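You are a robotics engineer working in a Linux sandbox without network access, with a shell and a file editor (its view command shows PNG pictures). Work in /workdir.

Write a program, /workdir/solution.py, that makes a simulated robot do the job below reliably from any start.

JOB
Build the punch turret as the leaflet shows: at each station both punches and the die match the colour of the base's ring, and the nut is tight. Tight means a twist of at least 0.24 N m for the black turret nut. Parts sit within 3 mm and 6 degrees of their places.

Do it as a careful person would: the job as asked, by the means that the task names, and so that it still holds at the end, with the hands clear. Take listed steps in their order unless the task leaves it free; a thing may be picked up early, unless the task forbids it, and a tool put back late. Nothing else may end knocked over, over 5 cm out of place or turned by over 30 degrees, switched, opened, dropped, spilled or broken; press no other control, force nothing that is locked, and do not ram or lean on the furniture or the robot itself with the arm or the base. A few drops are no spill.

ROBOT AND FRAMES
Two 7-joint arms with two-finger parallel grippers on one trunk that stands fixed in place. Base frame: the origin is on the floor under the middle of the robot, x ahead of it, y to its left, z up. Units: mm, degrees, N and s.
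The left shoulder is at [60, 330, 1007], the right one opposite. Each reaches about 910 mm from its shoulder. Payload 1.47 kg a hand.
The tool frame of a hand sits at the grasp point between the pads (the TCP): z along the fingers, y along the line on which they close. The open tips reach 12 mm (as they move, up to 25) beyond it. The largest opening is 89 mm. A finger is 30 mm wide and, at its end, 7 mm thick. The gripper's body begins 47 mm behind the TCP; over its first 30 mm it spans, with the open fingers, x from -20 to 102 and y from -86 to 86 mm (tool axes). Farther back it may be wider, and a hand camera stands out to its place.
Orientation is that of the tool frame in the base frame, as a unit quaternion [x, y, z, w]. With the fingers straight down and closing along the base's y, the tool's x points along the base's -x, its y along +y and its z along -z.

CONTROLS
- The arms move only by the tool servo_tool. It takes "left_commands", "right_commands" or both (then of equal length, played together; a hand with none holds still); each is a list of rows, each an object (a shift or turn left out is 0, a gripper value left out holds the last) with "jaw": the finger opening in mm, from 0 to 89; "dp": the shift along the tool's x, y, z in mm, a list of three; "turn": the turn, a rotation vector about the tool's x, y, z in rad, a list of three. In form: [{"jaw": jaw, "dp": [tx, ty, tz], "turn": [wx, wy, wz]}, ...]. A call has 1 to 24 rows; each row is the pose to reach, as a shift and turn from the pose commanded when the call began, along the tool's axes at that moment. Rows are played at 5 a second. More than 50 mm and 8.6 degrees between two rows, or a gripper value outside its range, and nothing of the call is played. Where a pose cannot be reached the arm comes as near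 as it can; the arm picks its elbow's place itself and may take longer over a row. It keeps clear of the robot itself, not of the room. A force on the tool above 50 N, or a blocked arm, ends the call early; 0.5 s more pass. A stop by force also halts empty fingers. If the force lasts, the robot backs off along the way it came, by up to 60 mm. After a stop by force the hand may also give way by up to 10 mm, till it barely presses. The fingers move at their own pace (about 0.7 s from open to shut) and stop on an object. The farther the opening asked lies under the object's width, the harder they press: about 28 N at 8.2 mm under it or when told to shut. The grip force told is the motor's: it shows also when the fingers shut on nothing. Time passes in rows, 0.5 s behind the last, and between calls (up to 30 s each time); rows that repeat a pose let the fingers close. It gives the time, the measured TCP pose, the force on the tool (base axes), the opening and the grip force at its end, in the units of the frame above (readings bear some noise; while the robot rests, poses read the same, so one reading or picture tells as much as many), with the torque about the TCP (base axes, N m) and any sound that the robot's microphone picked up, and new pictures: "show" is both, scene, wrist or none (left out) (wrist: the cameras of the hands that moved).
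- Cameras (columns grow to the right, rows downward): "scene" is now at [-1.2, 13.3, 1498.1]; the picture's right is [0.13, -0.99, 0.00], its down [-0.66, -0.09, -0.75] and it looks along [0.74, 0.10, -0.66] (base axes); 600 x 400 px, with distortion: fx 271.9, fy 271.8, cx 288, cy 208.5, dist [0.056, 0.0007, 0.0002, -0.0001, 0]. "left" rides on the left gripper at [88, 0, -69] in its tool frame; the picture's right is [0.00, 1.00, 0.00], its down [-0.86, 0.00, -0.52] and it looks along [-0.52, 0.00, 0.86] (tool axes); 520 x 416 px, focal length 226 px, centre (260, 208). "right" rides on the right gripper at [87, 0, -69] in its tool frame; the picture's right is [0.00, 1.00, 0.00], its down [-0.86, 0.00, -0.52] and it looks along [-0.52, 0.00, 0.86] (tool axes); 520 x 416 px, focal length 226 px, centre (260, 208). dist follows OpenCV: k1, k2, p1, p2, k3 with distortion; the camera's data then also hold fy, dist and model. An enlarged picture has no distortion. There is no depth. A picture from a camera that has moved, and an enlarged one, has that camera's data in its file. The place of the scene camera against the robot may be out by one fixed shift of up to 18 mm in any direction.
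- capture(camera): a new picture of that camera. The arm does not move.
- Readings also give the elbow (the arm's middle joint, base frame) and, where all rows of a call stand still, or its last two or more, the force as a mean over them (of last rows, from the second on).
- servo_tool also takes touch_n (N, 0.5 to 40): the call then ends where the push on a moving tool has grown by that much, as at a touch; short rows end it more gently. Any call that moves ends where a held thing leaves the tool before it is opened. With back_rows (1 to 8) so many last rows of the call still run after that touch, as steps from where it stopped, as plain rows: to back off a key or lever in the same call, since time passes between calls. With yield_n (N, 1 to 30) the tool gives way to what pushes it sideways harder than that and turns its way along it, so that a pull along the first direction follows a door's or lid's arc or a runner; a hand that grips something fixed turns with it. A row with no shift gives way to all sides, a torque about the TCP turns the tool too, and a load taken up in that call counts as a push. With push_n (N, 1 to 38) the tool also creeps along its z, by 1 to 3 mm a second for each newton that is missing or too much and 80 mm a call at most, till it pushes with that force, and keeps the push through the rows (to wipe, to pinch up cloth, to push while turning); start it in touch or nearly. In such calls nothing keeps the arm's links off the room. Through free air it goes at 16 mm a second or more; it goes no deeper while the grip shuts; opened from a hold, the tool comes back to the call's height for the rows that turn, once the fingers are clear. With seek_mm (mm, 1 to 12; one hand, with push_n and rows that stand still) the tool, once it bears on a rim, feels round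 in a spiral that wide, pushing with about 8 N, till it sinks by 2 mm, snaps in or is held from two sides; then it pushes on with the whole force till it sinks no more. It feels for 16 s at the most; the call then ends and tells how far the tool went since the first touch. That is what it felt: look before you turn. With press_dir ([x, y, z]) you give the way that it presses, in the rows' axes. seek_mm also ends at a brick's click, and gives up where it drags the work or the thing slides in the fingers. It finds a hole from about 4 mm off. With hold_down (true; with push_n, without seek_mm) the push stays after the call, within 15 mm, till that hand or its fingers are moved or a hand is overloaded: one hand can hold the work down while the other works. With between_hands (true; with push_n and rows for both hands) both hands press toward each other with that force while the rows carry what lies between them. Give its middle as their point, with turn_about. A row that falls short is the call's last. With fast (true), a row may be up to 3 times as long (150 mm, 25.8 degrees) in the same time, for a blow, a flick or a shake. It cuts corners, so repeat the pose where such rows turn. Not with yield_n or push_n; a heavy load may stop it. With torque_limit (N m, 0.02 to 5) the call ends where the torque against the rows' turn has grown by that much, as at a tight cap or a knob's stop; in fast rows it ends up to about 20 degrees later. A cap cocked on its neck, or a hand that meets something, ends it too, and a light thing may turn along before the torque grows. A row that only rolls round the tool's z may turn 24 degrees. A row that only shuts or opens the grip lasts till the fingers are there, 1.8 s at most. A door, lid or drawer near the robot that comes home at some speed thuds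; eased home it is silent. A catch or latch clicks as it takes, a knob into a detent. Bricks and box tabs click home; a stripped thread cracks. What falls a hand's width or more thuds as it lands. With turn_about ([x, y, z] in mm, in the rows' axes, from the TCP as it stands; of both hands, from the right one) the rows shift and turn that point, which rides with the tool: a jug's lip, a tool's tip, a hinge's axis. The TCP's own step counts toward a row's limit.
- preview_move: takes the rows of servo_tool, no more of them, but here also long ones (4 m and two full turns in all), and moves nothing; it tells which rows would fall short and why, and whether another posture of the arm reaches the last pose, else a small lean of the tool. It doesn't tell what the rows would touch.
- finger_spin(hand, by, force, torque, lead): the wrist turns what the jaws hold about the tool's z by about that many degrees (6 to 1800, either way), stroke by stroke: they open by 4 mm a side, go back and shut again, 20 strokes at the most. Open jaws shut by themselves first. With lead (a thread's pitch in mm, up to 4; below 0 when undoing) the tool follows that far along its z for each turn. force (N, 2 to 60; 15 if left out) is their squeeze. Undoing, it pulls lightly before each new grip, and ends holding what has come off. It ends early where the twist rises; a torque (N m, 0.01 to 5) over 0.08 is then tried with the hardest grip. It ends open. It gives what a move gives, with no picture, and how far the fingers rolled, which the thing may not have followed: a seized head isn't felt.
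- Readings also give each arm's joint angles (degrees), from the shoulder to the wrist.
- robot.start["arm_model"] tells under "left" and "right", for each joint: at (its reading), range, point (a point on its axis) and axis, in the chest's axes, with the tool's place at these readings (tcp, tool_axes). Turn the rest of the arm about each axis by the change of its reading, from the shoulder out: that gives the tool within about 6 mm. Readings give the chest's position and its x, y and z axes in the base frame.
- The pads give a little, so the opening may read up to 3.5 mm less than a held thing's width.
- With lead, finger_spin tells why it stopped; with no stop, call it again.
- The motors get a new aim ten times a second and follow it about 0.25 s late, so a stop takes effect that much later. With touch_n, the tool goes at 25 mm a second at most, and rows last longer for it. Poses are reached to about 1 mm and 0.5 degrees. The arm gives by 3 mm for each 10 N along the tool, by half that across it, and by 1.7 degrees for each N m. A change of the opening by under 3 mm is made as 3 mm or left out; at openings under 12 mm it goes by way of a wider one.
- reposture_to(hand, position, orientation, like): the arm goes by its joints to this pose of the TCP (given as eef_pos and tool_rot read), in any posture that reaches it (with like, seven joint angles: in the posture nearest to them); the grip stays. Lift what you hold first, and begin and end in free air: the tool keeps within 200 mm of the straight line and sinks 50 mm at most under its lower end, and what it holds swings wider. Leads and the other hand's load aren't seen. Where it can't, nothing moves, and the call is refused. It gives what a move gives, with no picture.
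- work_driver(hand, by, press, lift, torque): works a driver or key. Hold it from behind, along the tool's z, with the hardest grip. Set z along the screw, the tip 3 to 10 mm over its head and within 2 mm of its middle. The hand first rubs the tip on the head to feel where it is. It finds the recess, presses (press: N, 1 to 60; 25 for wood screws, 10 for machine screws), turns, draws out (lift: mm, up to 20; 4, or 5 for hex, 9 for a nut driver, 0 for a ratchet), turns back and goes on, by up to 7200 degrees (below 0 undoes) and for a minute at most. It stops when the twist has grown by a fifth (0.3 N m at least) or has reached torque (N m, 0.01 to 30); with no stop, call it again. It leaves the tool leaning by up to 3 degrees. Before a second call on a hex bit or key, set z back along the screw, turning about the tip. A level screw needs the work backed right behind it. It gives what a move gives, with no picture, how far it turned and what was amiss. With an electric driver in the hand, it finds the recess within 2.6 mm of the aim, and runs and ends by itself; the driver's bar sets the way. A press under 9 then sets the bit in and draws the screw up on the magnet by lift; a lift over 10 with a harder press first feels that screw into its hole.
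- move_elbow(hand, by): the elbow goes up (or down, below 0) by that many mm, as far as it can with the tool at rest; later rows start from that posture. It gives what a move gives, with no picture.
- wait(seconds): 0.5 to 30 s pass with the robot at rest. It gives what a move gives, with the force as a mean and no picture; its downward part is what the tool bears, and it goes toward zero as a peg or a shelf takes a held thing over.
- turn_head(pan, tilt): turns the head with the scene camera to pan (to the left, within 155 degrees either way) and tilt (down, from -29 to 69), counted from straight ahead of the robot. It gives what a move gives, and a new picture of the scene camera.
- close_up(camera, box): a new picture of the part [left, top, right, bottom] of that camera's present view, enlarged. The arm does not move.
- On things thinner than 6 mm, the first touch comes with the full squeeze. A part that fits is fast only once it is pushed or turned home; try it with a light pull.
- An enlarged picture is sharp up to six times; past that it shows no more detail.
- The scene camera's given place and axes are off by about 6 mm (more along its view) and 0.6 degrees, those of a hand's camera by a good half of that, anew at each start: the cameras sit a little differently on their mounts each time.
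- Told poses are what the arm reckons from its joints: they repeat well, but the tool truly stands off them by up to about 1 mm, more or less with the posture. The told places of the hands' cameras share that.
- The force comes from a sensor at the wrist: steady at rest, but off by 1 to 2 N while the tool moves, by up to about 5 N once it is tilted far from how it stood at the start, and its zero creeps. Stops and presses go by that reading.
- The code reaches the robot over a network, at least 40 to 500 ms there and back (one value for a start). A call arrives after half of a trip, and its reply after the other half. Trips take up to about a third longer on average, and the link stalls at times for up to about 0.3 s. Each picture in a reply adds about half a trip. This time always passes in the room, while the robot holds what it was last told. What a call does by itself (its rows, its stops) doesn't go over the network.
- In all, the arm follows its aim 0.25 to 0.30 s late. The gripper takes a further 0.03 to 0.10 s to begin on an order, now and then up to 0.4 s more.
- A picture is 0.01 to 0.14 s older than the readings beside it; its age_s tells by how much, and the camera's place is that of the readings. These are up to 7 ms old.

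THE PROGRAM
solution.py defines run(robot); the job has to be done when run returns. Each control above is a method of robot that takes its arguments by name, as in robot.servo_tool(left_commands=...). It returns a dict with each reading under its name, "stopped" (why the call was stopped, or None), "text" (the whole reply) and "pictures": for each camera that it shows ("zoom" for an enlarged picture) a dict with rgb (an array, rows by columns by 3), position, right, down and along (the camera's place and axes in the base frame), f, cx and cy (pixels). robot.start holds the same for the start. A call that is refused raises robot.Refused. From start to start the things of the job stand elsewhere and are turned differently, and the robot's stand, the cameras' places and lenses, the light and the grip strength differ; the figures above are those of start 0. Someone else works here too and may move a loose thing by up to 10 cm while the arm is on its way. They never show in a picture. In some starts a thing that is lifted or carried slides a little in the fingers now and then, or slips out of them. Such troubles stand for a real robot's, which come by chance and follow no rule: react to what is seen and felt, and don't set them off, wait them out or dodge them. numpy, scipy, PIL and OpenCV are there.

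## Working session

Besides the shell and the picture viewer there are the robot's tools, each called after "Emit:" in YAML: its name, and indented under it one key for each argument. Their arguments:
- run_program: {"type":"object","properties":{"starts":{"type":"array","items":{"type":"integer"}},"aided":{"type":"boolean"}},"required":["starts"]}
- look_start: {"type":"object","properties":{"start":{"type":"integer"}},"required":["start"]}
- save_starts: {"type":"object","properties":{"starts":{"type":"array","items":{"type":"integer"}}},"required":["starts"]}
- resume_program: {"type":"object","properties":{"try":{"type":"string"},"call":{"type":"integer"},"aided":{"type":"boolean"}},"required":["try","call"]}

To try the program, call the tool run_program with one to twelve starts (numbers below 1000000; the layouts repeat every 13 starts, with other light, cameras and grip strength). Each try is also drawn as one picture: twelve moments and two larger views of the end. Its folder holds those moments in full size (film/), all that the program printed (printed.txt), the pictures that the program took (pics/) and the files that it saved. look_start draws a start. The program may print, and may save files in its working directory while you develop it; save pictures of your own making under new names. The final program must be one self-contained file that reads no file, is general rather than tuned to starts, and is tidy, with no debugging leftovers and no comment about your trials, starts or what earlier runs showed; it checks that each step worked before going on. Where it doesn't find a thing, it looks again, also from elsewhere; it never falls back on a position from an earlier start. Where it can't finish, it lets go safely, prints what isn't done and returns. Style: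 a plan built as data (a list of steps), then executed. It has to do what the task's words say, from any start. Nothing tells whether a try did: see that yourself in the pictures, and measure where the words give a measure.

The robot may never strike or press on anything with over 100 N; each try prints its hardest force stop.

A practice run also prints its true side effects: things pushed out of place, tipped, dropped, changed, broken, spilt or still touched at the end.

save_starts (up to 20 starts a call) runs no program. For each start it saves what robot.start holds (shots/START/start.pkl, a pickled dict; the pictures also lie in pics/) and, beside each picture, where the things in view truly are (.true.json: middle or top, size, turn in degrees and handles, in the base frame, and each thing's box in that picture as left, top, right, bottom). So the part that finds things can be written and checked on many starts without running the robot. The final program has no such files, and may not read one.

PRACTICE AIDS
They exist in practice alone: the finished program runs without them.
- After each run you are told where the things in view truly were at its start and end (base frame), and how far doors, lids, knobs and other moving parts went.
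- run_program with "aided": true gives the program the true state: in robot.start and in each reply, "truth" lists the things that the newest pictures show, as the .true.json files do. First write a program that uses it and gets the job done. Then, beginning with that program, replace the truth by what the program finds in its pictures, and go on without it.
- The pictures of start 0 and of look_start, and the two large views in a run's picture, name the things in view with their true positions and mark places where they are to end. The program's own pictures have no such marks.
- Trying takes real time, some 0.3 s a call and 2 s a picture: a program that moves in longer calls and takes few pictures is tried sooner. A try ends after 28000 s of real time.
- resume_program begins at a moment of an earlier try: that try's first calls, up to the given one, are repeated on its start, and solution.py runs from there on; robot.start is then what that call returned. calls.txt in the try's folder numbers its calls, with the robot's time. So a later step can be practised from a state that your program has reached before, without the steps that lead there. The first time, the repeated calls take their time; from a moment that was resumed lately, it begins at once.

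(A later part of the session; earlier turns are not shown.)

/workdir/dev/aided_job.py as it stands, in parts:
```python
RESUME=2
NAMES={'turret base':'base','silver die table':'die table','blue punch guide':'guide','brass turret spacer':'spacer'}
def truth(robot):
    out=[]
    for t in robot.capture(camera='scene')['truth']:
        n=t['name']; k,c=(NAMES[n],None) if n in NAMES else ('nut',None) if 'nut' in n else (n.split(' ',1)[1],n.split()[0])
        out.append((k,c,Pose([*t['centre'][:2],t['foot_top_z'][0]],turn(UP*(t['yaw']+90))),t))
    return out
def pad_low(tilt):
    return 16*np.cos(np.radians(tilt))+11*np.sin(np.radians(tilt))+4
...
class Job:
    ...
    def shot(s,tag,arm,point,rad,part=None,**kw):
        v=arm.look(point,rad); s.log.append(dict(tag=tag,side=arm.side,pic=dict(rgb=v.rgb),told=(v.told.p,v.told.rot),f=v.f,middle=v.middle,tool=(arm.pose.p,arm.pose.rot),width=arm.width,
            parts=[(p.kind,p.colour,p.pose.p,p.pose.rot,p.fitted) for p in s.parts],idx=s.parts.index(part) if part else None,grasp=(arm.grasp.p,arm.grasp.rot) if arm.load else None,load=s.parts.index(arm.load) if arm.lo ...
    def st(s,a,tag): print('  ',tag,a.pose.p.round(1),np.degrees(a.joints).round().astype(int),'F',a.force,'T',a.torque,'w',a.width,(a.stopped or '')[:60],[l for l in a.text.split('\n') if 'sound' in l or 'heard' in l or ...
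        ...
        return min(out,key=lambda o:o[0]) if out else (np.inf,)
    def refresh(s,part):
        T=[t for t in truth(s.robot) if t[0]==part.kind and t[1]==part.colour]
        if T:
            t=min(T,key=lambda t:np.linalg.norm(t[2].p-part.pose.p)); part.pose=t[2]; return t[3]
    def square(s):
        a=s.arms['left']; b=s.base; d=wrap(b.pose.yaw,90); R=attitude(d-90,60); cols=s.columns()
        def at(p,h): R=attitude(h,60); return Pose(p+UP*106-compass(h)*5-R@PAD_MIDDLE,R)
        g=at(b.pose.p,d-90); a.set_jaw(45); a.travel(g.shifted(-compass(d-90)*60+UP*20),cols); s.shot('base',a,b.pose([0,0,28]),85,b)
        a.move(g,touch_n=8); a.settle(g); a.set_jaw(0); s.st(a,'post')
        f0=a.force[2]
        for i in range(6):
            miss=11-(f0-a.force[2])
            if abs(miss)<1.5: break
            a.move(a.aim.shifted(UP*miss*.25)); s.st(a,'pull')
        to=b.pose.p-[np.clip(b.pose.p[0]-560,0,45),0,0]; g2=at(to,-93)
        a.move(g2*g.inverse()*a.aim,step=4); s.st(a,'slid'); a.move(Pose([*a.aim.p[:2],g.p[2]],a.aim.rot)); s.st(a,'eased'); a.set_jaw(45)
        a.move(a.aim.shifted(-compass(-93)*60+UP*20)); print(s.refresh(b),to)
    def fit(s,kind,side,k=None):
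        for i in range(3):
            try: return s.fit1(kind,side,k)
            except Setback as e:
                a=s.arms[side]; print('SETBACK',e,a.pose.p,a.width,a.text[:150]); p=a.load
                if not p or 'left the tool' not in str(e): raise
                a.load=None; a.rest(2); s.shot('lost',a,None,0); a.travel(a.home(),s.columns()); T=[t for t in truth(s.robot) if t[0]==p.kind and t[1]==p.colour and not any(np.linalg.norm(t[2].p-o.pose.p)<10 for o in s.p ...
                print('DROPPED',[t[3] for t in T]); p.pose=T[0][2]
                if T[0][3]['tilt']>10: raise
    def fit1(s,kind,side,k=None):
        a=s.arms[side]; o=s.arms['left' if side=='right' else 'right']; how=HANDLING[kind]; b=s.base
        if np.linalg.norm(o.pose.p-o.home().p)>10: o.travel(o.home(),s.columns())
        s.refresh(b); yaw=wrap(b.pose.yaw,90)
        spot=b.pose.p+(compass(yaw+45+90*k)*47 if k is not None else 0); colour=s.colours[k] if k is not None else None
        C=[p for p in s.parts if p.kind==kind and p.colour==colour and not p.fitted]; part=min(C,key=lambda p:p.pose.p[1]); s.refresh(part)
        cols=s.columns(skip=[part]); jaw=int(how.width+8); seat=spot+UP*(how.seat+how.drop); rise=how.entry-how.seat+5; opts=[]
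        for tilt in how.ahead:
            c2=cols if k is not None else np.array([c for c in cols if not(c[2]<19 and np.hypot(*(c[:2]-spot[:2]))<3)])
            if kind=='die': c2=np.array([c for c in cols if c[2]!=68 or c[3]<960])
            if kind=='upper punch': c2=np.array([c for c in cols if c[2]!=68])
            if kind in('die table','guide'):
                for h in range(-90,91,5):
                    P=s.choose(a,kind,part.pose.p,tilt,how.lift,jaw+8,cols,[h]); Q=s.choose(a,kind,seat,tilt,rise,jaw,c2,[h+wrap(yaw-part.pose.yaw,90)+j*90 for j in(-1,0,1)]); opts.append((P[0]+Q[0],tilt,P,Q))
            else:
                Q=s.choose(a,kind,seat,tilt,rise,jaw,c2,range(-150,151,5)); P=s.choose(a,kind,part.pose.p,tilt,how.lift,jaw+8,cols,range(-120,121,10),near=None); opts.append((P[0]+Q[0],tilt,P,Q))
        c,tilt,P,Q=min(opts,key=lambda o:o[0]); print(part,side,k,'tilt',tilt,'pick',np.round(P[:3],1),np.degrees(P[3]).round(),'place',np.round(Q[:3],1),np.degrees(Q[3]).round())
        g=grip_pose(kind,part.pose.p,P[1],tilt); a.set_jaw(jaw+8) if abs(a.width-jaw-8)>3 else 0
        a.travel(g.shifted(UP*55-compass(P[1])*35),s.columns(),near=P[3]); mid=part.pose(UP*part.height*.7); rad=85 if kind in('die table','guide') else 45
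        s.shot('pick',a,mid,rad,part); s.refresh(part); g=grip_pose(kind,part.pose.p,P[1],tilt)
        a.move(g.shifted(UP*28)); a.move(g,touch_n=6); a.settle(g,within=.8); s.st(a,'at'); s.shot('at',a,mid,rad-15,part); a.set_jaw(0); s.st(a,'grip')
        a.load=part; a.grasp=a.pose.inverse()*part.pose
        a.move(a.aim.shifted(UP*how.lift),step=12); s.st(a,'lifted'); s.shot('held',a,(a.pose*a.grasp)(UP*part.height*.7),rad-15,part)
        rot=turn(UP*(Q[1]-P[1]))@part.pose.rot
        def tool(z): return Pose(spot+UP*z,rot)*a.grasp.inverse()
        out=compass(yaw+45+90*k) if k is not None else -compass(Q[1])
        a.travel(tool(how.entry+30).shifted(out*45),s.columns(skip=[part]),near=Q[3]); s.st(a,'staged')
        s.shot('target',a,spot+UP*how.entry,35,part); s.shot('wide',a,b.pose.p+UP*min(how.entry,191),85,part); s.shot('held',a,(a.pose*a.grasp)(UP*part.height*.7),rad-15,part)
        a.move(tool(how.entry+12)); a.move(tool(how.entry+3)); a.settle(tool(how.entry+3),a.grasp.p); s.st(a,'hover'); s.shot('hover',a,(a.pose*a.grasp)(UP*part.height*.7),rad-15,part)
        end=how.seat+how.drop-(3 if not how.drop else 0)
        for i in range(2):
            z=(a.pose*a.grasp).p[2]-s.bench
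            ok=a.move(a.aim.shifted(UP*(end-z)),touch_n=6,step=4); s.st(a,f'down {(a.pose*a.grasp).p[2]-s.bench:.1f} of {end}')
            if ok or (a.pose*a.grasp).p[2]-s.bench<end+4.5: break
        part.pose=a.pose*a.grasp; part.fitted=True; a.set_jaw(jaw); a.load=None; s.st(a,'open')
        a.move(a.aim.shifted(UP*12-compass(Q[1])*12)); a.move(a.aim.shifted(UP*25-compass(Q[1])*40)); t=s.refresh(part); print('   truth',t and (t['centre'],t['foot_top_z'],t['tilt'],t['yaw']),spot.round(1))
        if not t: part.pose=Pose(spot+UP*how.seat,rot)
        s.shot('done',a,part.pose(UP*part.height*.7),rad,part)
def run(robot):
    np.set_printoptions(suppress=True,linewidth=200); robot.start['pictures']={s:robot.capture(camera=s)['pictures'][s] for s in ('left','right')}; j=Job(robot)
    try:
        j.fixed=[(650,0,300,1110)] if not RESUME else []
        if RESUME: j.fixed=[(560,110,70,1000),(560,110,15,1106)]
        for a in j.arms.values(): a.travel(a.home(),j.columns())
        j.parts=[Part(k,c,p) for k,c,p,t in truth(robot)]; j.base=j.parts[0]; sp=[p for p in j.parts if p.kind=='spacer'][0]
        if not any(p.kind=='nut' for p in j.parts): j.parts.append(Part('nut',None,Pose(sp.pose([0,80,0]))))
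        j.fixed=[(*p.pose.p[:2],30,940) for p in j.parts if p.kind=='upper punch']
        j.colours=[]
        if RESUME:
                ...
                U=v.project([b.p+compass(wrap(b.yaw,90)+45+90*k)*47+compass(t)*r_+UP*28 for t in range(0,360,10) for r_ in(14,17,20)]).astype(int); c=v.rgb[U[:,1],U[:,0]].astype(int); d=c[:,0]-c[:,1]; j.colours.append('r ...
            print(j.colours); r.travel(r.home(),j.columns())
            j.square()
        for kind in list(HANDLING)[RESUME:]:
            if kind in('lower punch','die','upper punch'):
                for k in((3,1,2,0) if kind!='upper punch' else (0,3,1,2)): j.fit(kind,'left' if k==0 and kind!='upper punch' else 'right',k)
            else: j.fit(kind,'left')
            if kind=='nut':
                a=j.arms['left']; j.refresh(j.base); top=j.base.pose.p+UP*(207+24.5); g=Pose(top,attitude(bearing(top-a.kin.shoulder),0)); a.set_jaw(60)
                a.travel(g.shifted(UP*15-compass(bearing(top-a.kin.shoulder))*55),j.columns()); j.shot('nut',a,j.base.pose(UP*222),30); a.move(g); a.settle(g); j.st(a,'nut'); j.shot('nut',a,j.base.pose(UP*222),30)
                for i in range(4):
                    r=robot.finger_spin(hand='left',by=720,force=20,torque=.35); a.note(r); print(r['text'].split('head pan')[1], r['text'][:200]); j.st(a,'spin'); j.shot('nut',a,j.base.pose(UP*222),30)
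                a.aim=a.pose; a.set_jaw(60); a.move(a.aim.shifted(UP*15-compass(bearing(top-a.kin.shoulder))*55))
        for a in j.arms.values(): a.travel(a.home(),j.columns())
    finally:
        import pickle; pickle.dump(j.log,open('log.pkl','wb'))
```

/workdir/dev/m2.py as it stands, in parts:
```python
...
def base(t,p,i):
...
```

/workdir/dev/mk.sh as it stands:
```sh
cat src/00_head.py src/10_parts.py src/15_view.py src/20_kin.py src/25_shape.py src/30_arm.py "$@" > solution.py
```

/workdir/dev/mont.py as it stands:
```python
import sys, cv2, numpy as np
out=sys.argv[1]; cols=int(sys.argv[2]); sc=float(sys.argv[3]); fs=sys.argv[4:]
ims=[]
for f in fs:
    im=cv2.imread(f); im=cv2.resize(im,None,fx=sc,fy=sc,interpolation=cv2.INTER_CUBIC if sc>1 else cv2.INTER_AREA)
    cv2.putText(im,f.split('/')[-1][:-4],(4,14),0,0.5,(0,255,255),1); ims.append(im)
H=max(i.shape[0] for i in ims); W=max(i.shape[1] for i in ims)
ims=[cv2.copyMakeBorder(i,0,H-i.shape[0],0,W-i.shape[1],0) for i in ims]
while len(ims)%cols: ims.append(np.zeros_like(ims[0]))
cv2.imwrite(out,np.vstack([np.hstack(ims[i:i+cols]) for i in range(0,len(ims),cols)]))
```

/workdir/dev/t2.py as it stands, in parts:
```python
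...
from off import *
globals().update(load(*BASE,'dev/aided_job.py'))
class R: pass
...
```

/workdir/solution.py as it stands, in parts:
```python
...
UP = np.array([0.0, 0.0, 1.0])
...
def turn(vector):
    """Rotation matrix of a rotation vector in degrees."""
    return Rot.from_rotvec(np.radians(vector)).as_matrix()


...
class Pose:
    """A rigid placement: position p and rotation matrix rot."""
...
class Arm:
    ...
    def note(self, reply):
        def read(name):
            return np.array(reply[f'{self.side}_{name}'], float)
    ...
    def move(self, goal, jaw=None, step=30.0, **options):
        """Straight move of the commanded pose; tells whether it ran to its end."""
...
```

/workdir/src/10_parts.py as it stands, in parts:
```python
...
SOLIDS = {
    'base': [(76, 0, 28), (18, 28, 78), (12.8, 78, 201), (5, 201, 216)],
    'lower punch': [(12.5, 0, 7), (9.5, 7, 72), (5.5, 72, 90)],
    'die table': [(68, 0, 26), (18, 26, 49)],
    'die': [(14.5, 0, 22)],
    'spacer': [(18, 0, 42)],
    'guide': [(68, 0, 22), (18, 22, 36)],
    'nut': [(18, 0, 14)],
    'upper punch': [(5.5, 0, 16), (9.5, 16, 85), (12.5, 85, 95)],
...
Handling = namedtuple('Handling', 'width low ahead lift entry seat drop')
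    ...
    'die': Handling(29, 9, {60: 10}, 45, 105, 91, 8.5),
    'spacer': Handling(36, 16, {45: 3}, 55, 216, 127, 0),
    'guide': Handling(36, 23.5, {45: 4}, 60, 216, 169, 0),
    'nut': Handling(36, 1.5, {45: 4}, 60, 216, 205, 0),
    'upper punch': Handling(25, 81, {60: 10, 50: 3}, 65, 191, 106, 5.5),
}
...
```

```bash
cd /workdir && python3 - <<'EOF'
s=open('src/10_parts.py').read()
s=s.replace("55, 216, 127, 0)","55, 216, 128, 0)").replace("60, 216, 169, 0)","60, 216, 170, 0)").replace("60, 216, 205, 0)","60, 216, 215, 0)").replace("65, 191, 106, 5.5)","65, 192, 107, 8)")
s=s.replace("'nut': [(18, 0, 14)]","'nut': [(17, 0, 16)]").replace("Handling(36, 1.5,","Handling(34, 3,")
s=s.replace("(18, 28, 78), (12.8, 78, 201)","(18, 28, 79), (12.8, 79, 201)")
open('src/10_parts.py','w').write(s)
s=open('dev/aided_job.py').read()
s=s.replace("RESUME=2","RESUME=0")
s=s[:s.index("def truth(robot):")]+'''def conv(T):
    out=[]
    for t in T:
        n=t['name']; k,c=(NAMES[n],None) if n in NAMES else ('nut',None) if 'nut' in n else (n.split(' ',1)[1],n.split()[0])
        if k in SOLIDS: out.append((k,c,Pose([*t['centre'][:2],t['foot_top_z'][0]],turn(UP*(t['yaw']+90))),t))
    return out
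def truth(robot): return conv(robot.capture(camera='scene')['truth'])
class Spy:
    def __init__(s,r): s.r=r; s.start=r.start; s.Refused=r.Refused; s.last=None
    def __getattr__(s,n):
        def f(**k): s.last=getattr(s.r,n)(**k); return s.last
        return f
'''+s[s.index("def pad_low"):]
s=s.replace("width=arm.width,\n","width=arm.width,truth=s.robot.last.get('truth'),time=s.robot.last['time'],\n")
s=s.replace("""            t=min(T,key=lambda t:np.linalg.norm(t[2].p-part.pose.p)); part.pose=t[2]; return t[3]
""","""            T=[t for t in T if not any(o is not part and o.kind==part.kind and np.linalg.norm(o.pose.p-t[2].p)<8 for o in s.parts)]
        if T:
            t=min(T,key=lambda t:np.linalg.norm(t[2].p-part.pose.p))
            if not quiet and np.linalg.norm(t[2].p-part.pose.p)>4: print('MOVED',part,part.pose.p.round(),t[3],s.robot.last['time'])
            part.pose=t[2]; return t[3]
""").replace("def refresh(s,part):\n        T=[t for t in truth(s.robot) if","def refresh(s,part,quiet=False,last=False):\n        T=[t for t in (conv(s.robot.last['truth']) if last else truth(s.robot)) if")
s=s.replace("print(s.refresh(b),to)","print(s.refresh(b,True),to)").replace("t=s.refresh(part); print('   truth'","s.shot('done',a,(spot+UP*(how.seat+part.height*.7)),rad,part); t=s.refresh(part,True,True); print('   truth'")
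s=s.replace("        s.shot('done',a,part.pose(UP*part.height*.7),rad,part)\n","")
s=s.replace("s.shot('pick',a,mid,rad,part); s.refresh(part);","s.shot('pick',a,mid,rad,part); s.refresh(part,last=True) or s.refresh(part);")
s=s.replace("s.shot('at',a,mid,rad-15,part);","s.shot('at',a,mid,rad-15,part); s.refresh(part,last=True);")
s=s.replace("        a.move(tool(how.entry+12));","        s.slid(a,part); a.move(tool(how.entry+12));")
s=s.replace("rad-15,part)\n        end=","rad-15,part); s.slid(a,part)\n        end=")
s=s.replace("    def square(s):","""    def slid(s,a,part):
        mid=(a.pose*a.grasp)(UP*part.height/2); T=[t[3] for t in conv(s.robot.last['truth']) if t[0]==part.kind and t[1]==part.colour]
        if T:
            t=min(T,key=lambda t:np.linalg.norm(t['centre']-mid)); d=t['centre']-mid
            if np.linalg.norm(d)>1.8 or t['tilt']>1: print('SLID',part,'tool',(a.pose.rot.T@d).round(1),'base',d.round(1),'tilt',t['tilt'],s.robot.last['time'],a.width)
    def square(s):""")
s=s.replace("                if T[0][3]['tilt']>10: raise\n","                if T[0][3]['tilt']>10: p.fitted=True; return\n")
s=s.replace("print('DROPPED',[t[3] for t in T]); p.pose=T[0][2]","print('DROPPED',p,[t[3] for t in T])\n                if not T: p.fitted=True; p.pose=Pose([0,0,0]); return\n                p.pose=T[0][2]")
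s=s.replace("print('SETBACK',e,a.pose.p,a.width,a.text[:150])","print('SETBACK',e,a.pose.p,a.width,s.robot.last['time'])")
s=s.replace("seat=spot+UP*(how.seat+how.drop); rise=how.entry-how.seat+5","drop=how.drop+(8 if kind=='upper punch' and k==0 else 0); seat=spot+UP*(how.seat+drop); rise=how.entry-how.seat+5")
s=s.replace("end=how.seat+how.drop-","end=how.seat+drop-")
s=s.replace("j=Job(robot)\n","robot=Spy(robot); j=Job(robot)\n")
s=s.replace("""                for i in range(4):
                    r=robot.finger_spin(hand='left',by=720,force=20,torque=.35); a.note(r); print(r['text'].split('head pan')[1], r['text'][:200]); j.st(a,'spin'); j.shot('nut',a,j.base.pose(UP*222),30)
""","""                for i in range(3):
                    r=robot.finger_spin(hand='left',by=1500,force=20,torque=.4); a.note(r); print(r['text'].split('head pan')[1].replace('\\n',' ')); j.st(a,'spin'); j.shot('nut',a,j.base.pose(UP*222),30)
                    if a.stopped: break
                j.refresh([p for p in j.parts if p.kind=='nut'][0],True,True)
""")
s=s.replace("top=j.base.pose.p+UP*(207+24.5)","top=j.base.pose.p+UP*(209+24.5)")
s=s.replace("    finally:","    except Exception as e: print('FAILED',repr(e))\n    finally:")
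open('dev/aided_job.py','w').write(s)
EOF
sh dev/mk.sh dev/aided_job.py; python3 -m py_compile solution.py
```

```text
(no output)
```

Emit:
run_program:
  starts: [0,1,2,3]
  aided: true

```text
start 0: the program ran to its end; ended at 17 s after 11 calls; force stops 0; side effects: none; picture: runs/016_start0/film.png
truly, at the start (base frame, mm): turret base middle [602.0, 111.0, 998.0], turned -90.0 degrees; silver die table middle [546.0, 345.0, 924.0], turned -96.0 degrees; blue punch guide middle [715.0, 328.0, 918.0], turned -96.0 degrees; brass turret spacer middle [845.0, 275.0, 921.0], turned -96.0 degrees; green lower punch middle [596.0, -91.0, 943.0], turned -98.0 degrees; green die middle [522.0, -80.0, 909.0], turned -98.0 degrees; green upper punch middle [680.0, -103.0, 945.0], turned -98.0 degrees; red lower punch middle [578.0, -213.0, 943.0], turned -98.0 degrees; red die middle [504.0, -202.0, 909.0], turned -98.0 degrees; red upper punch middle [662.0, -225.0, 945.0], turned -98.0 degrees; green lower punch middle [587.0, -152.0, 943.0], turned -98.0 degrees; green die middle [513.0, -141.0, 909.0], turned -98.0 degrees; green upper punch middle [671.0, -164.0, 945.0], turned -98.0 degrees; red lower punch middle [569.0, -275.0, 943.0], turned -98.0 degrees; red die middle [495.0, -264.0, 909.0], turned -98.0 degrees; red upper punch middle [654.0, -287.0, 945.0], turned -98.0 degrees
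truly, at the end (base frame, mm): turret base middle [602.0, 111.0, 998.0], turned -90.0 degrees; silver die table middle [546.0, 345.0, 924.0], turned -96.0 degrees; blue punch guide middle [715.0, 328.0, 918.0], turned -96.0 degrees; brass turret spacer middle [845.0, 275.0, 921.0], turned -96.0 degrees; green lower punch middle [596.0, -91.0, 943.0], turned -98.0 degrees; green die middle [522.0, -80.0, 909.0], turned -98.0 degrees; green upper punch middle [680.0, -103.0, 945.0], turned -98.0 degrees; red lower punch middle [578.0, -213.0, 943.0], turned -98.0 degrees; red die middle [504.0, -202.0, 909.0], turned -98.0 degrees; red upper punch middle [662.0, -225.0, 945.0], turned -98.0 degrees; green lower punch middle [587.0, -152.0, 943.0], turned -98.0 degrees; green die middle [513.0, -141.0, 909.0], turned -98.0 degrees; green upper punch middle [671.0, -164.0, 945.0], turned -98.0 degrees; red lower punch middle [569.0, -275.0, 943.0], turned -98.0 degrees; red die middle [495.0, -264.0, 909.0], turned -98.0 degrees; red upper punch middle [654.0, -287.0, 945.0], turned -98.0 degrees
['red', 'green', 'red', 'green']
FAILED KeyError('time')

start 1: the program ran to its end; ended at 17 s after 11 calls; force stops 0; side effects: none; picture: runs/016_start1/film.png
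truly, at the start (base frame, mm): turret base middle [584.0, 91.0, 998.0], turned -103.0 degrees; silver die table middle [544.0, 332.0, 924.0], turned -87.0 degrees; blue punch guide middle [714.0, 342.0, 918.0], turned -87.0 degrees; brass turret spacer middle [851.0, 310.0, 921.0], turned -87.0 degrees; green lower punch middle [554.0, -94.0, 943.0], turned -78.0 degrees; green die middle [481.0, -110.0, 909.0], turned -78.0 degrees; green upper punch middle [637.0, -76.0, 945.0], turned -78.0 degrees; red lower punch middle [580.0, -215.0, 943.0], turned -78.0 degrees; red die middle [506.0, -231.0, 909.0], turned -78.0 degrees; red upper punch middle [663.0, -198.0, 945.0], turned -78.0 degrees; green lower punch middle [567.0, -155.0, 943.0], turned -78.0 degrees; green die middle [494.0, -170.0, 909.0], turned -78.0 degrees; green upper punch middle [650.0, -137.0, 945.0], turned -78.0 degrees; red lower punch middle [593.0, -276.0, 943.0], turned -78.0 degrees; red die middle [519.0, -292.0, 909.0], turned -78.0 degrees; red upper punch middle [676.0, -258.0, 945.0], turned -78.0 degrees
truly, at the end (base frame, mm): turret base middle [584.0, 91.0, 998.0], turned -103.0 degrees; silver die table middle [544.0, 332.0, 924.0], turned -87.0 degrees; blue punch guide middle [714.0, 342.0, 918.0], turned -87.0 degrees; brass turret spacer middle [851.0, 310.0, 921.0], turned -87.0 degrees; green lower punch middle [554.0, -94.0, 943.0], turned -78.0 degrees; green die middle [481.0, -110.0, 909.0], turned -78.0 degrees; green upper punch middle [637.0, -76.0, 945.0], turned -78.0 degrees; red lower punch middle [580.0, -215.0, 943.0], turned -78.0 degrees; red die middle [506.0, -231.0, 909.0], turned -78.0 degrees; red upper punch middle [663.0, -198.0, 945.0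], turned -78.0 degrees; green lower punch middle [567.0, -155.0, 943.0], turned -78.0 degrees; green die middle [494.0, -170.0, 909.0], turned -78.0 degrees; green upper punch middle [650.0, -137.0, 945.0], turned -78.0 degrees; red lower punch middle [593.0, -276.0, 943.0], turned -78.0 degrees; red die middle [519.0, -292.0, 909.0], turned -78.0 degrees; red upper punch middle [676.0, -258.0, 945.0], turned -78.0 degrees
['red', 'green', 'red', 'green']
FAILED KeyError('time')

start 2: the program ran to its end; ended at 20 s after 11 calls; force stops 0; side effects: none; picture: runs/016_start2/film.png
truly, at the start (base frame, mm): turret base middle [585.0, 110.0, 998.0], turned -87.0 degrees; silver die table middle [513.0, 306.0, 924.0], turned -87.0 degrees; blue punch guide middle [683.0, 315.0, 918.0], turned -87.0 degrees; brass turret spacer middle [820.0, 281.0, 921.0], turned -87.0 degrees; green lower punch middle [588.0, -76.0, 943.0], turned -88.0 degrees; green die middle [513.0, -79.0, 909.0], turned -88.0 degrees; green upper punch middle [673.0, -72.0, 945.0], turned -88.0 degrees; red lower punch middle [593.0, -200.0, 943.0], turned -88.0 degrees; red die middle [518.0, -202.0, 909.0], turned -88.0 degrees; red upper punch middle [678.0, -196.0, 945.0], turned -88.0 degrees; green lower punch middle [591.0, -138.0, 943.0], turned -88.0 degrees; green die middle [516.0, -140.0, 909.0], turned -88.0 degrees; green upper punch middle [676.0, -134.0, 945.0], turned -88.0 degrees; red lower punch middle [596.0, -261.0, 943.0], turned -88.0 degrees; red die middle [521.0, -264.0, 909.0], turned -88.0 degrees; red upper punch middle [681.0, -258.0, 945.0], turned -88.0 degrees
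truly, at the end (base frame, mm): turret base middle [585.0, 110.0, 998.0], turned -87.0 degrees; silver die table middle [513.0, 306.0, 924.0], turned -87.0 degrees; blue punch guide middle [683.0, 315.0, 918.0], turned -87.0 degrees; brass turret spacer middle [820.0, 281.0, 921.0], turned -87.0 degrees; green lower punch middle [588.0, -76.0, 943.0], turned -88.0 degrees; green die middle [513.0, -79.0, 909.0], turned -88.0 degrees; green upper punch middle [673.0, -72.0, 945.0], turned -88.0 degrees; red lower punch middle [593.0, -200.0, 943.0], turned -88.0 degrees; red die middle [518.0, -202.0, 909.0], turned -88.0 degrees; red upper punch middle [678.0, -196.0, 945.0], turned -88.0 degrees; green lower punch middle [591.0, -138.0, 943.0], turned -88.0 degrees; green die middle [516.0, -140.0, 909.0], turned -88.0 degrees; green upper punch middle [676.0, -134.0, 945.0], turned -88.0 degrees; red lower punch middle [596.0, -261.0, 943.0], turned -88.0 degrees; red die middle [521.0, -264.0, 909.0], turned -88.0 degrees; red upper punch middle [681.0, -258.0, 945.0], turned -88.0 degrees
['red', 'green', 'red', 'green']
FAILED KeyError('time')

start 3: the program ran to its end; ended at 20 s after 11 calls; force stops 0; side effects: none; picture: runs/016_start3/film.png
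truly, at the start (base frame, mm): turret base middle [645.0, 85.0, 998.0], turned -73.0 degrees; silver die table middle [549.0, 346.0, 924.0], turned -95.0 degrees; blue punch guide middle [718.0, 331.0, 918.0], turned -95.0 degrees; brass turret spacer middle [849.0, 279.0, 921.0], turned -95.0 degrees; green lower punch middle [581.0, -88.0, 943.0], turned -95.0 degrees; green die middle [506.0, -81.0, 909.0], turned -95.0 degrees; green upper punch middle [666.0, -96.0, 945.0], turned -95.0 degrees; red lower punch middle [569.0, -211.0, 943.0], turned -95.0 degrees; red die middle [495.0, -204.0, 909.0], turned -95.0 degrees; red upper punch middle [654.0, -219.0, 945.0], turned -95.0 degrees; green lower punch middle [575.0, -150.0, 943.0], turned -95.0 degrees; green die middle [501.0, -143.0, 909.0], turned -95.0 degrees; green upper punch middle [660.0, -158.0, 945.0], turned -95.0 degrees; red lower punch middle [564.0, -273.0, 943.0], turned -95.0 degrees; red die middle [489.0, -266.0, 909.0], turned -95.0 degrees; red upper punch middle [648.0, -281.0, 945.0], turned -95.0 degrees
truly, at the end (base frame, mm): turret base middle [645.0, 85.0, 998.0], turned -73.0 degrees; silver die table middle [549.0, 346.0, 924.0], turned -95.0 degrees; blue punch guide middle [718.0, 331.0, 918.0], turned -95.0 degrees; brass turret spacer middle [849.0, 279.0, 921.0], turned -95.0 degrees; green lower punch middle [581.0, -88.0, 943.0], turned -95.0 degrees; green die middle [506.0, -81.0, 909.0], turned -95.0 degrees; green upper punch middle [666.0, -96.0, 945.0], turned -95.0 degrees; red lower punch middle [569.0, -211.0, 943.0], turned -95.0 degrees; red die middle [495.0, -204.0, 909.0], turned -95.0 degrees; red upper punch middle [654.0, -219.0, 945.0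], turned -95.0 degrees; green lower punch middle [575.0, -150.0, 943.0], turned -95.0 degrees; green die middle [501.0, -143.0, 909.0], turned -95.0 degrees; green upper punch middle [660.0, -158.0, 945.0], turned -95.0 degrees; red lower punch middle [564.0, -273.0, 943.0], turned -95.0 degrees; red die middle [489.0, -266.0, 909.0], turned -95.0 degrees; red upper punch middle [648.0, -281.0, 945.0], turned -95.0 degrees
['red', 'green', 'red', 'green']
FAILED KeyError('time')
```

```bash
cd /workdir && sed -i "s/s.robot.last\['time'\]/s.robot.t/g; s/def f(\*\*k): s.last=getattr(s.r,n)(\*\*k); return s.last/def f(**k): s.last=getattr(s.r,n)(**k); s.t=s.last.get('time',s.t); return s.last/; s/s.last=None/s.last=None; s.t=0/" dev/aided_job.py && sed -i "s/except Exception as e: print('FAILED',repr(e))/except Exception as e:\n        import traceback; print('FAILED',repr(e),[f.lineno for f in traceback.extract_tb(e.__traceback__)])/" dev/aided_job.py && sh dev/mk.sh dev/aided_job.py; python3 -m py_compile solution.py; ls runs/016_start*/pics; python3 dev/mont.py dev/a.png 4 0.7 runs/016_start{0,1,2,3}/pics/*zoom.png
```

```text
runs/016_start0/pics:
000_left.json
000_left.png
000_right.json
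000_right.png
000_scene.json
000_scene.png
001_left.json
001_left.png
002_right.json
002_right.png
006_scene.json
006_scene.png
008_zoom.json
008_zoom.png
013_zoom.json
013_zoom.png

runs/016_start1/pics:
000_left.json
000_left.png
000_right.json
000_right.png
000_scene.json
000_scene.png
001_left.json
001_left.png
002_right.json
002_right.png
006_scene.json
006_scene.png
008_zoom.json
008_zoom.png
013_zoom.json
013_zoom.png

runs/016_start2/pics:
000_left.json
000_left.png
000_right.json
000_right.png
000_scene.json
000_scene.png
001_left.json
001_left.png
002_right.json
002_right.png
006_scene.json
006_scene.png
008_zoom.json
008_zoom.png
013_zoom.json
013_zoom.png

runs/016_start3/pics:
000_left.json
000_left.png
000_right.json
000_right.png
000_scene.json
000_scene.png
001_left.json
001_left.png
002_right.json
002_right.png
006_scene.json
006_scene.png
008_zoom.json
008_zoom.png
013_zoom.json
013_zoom.png
```

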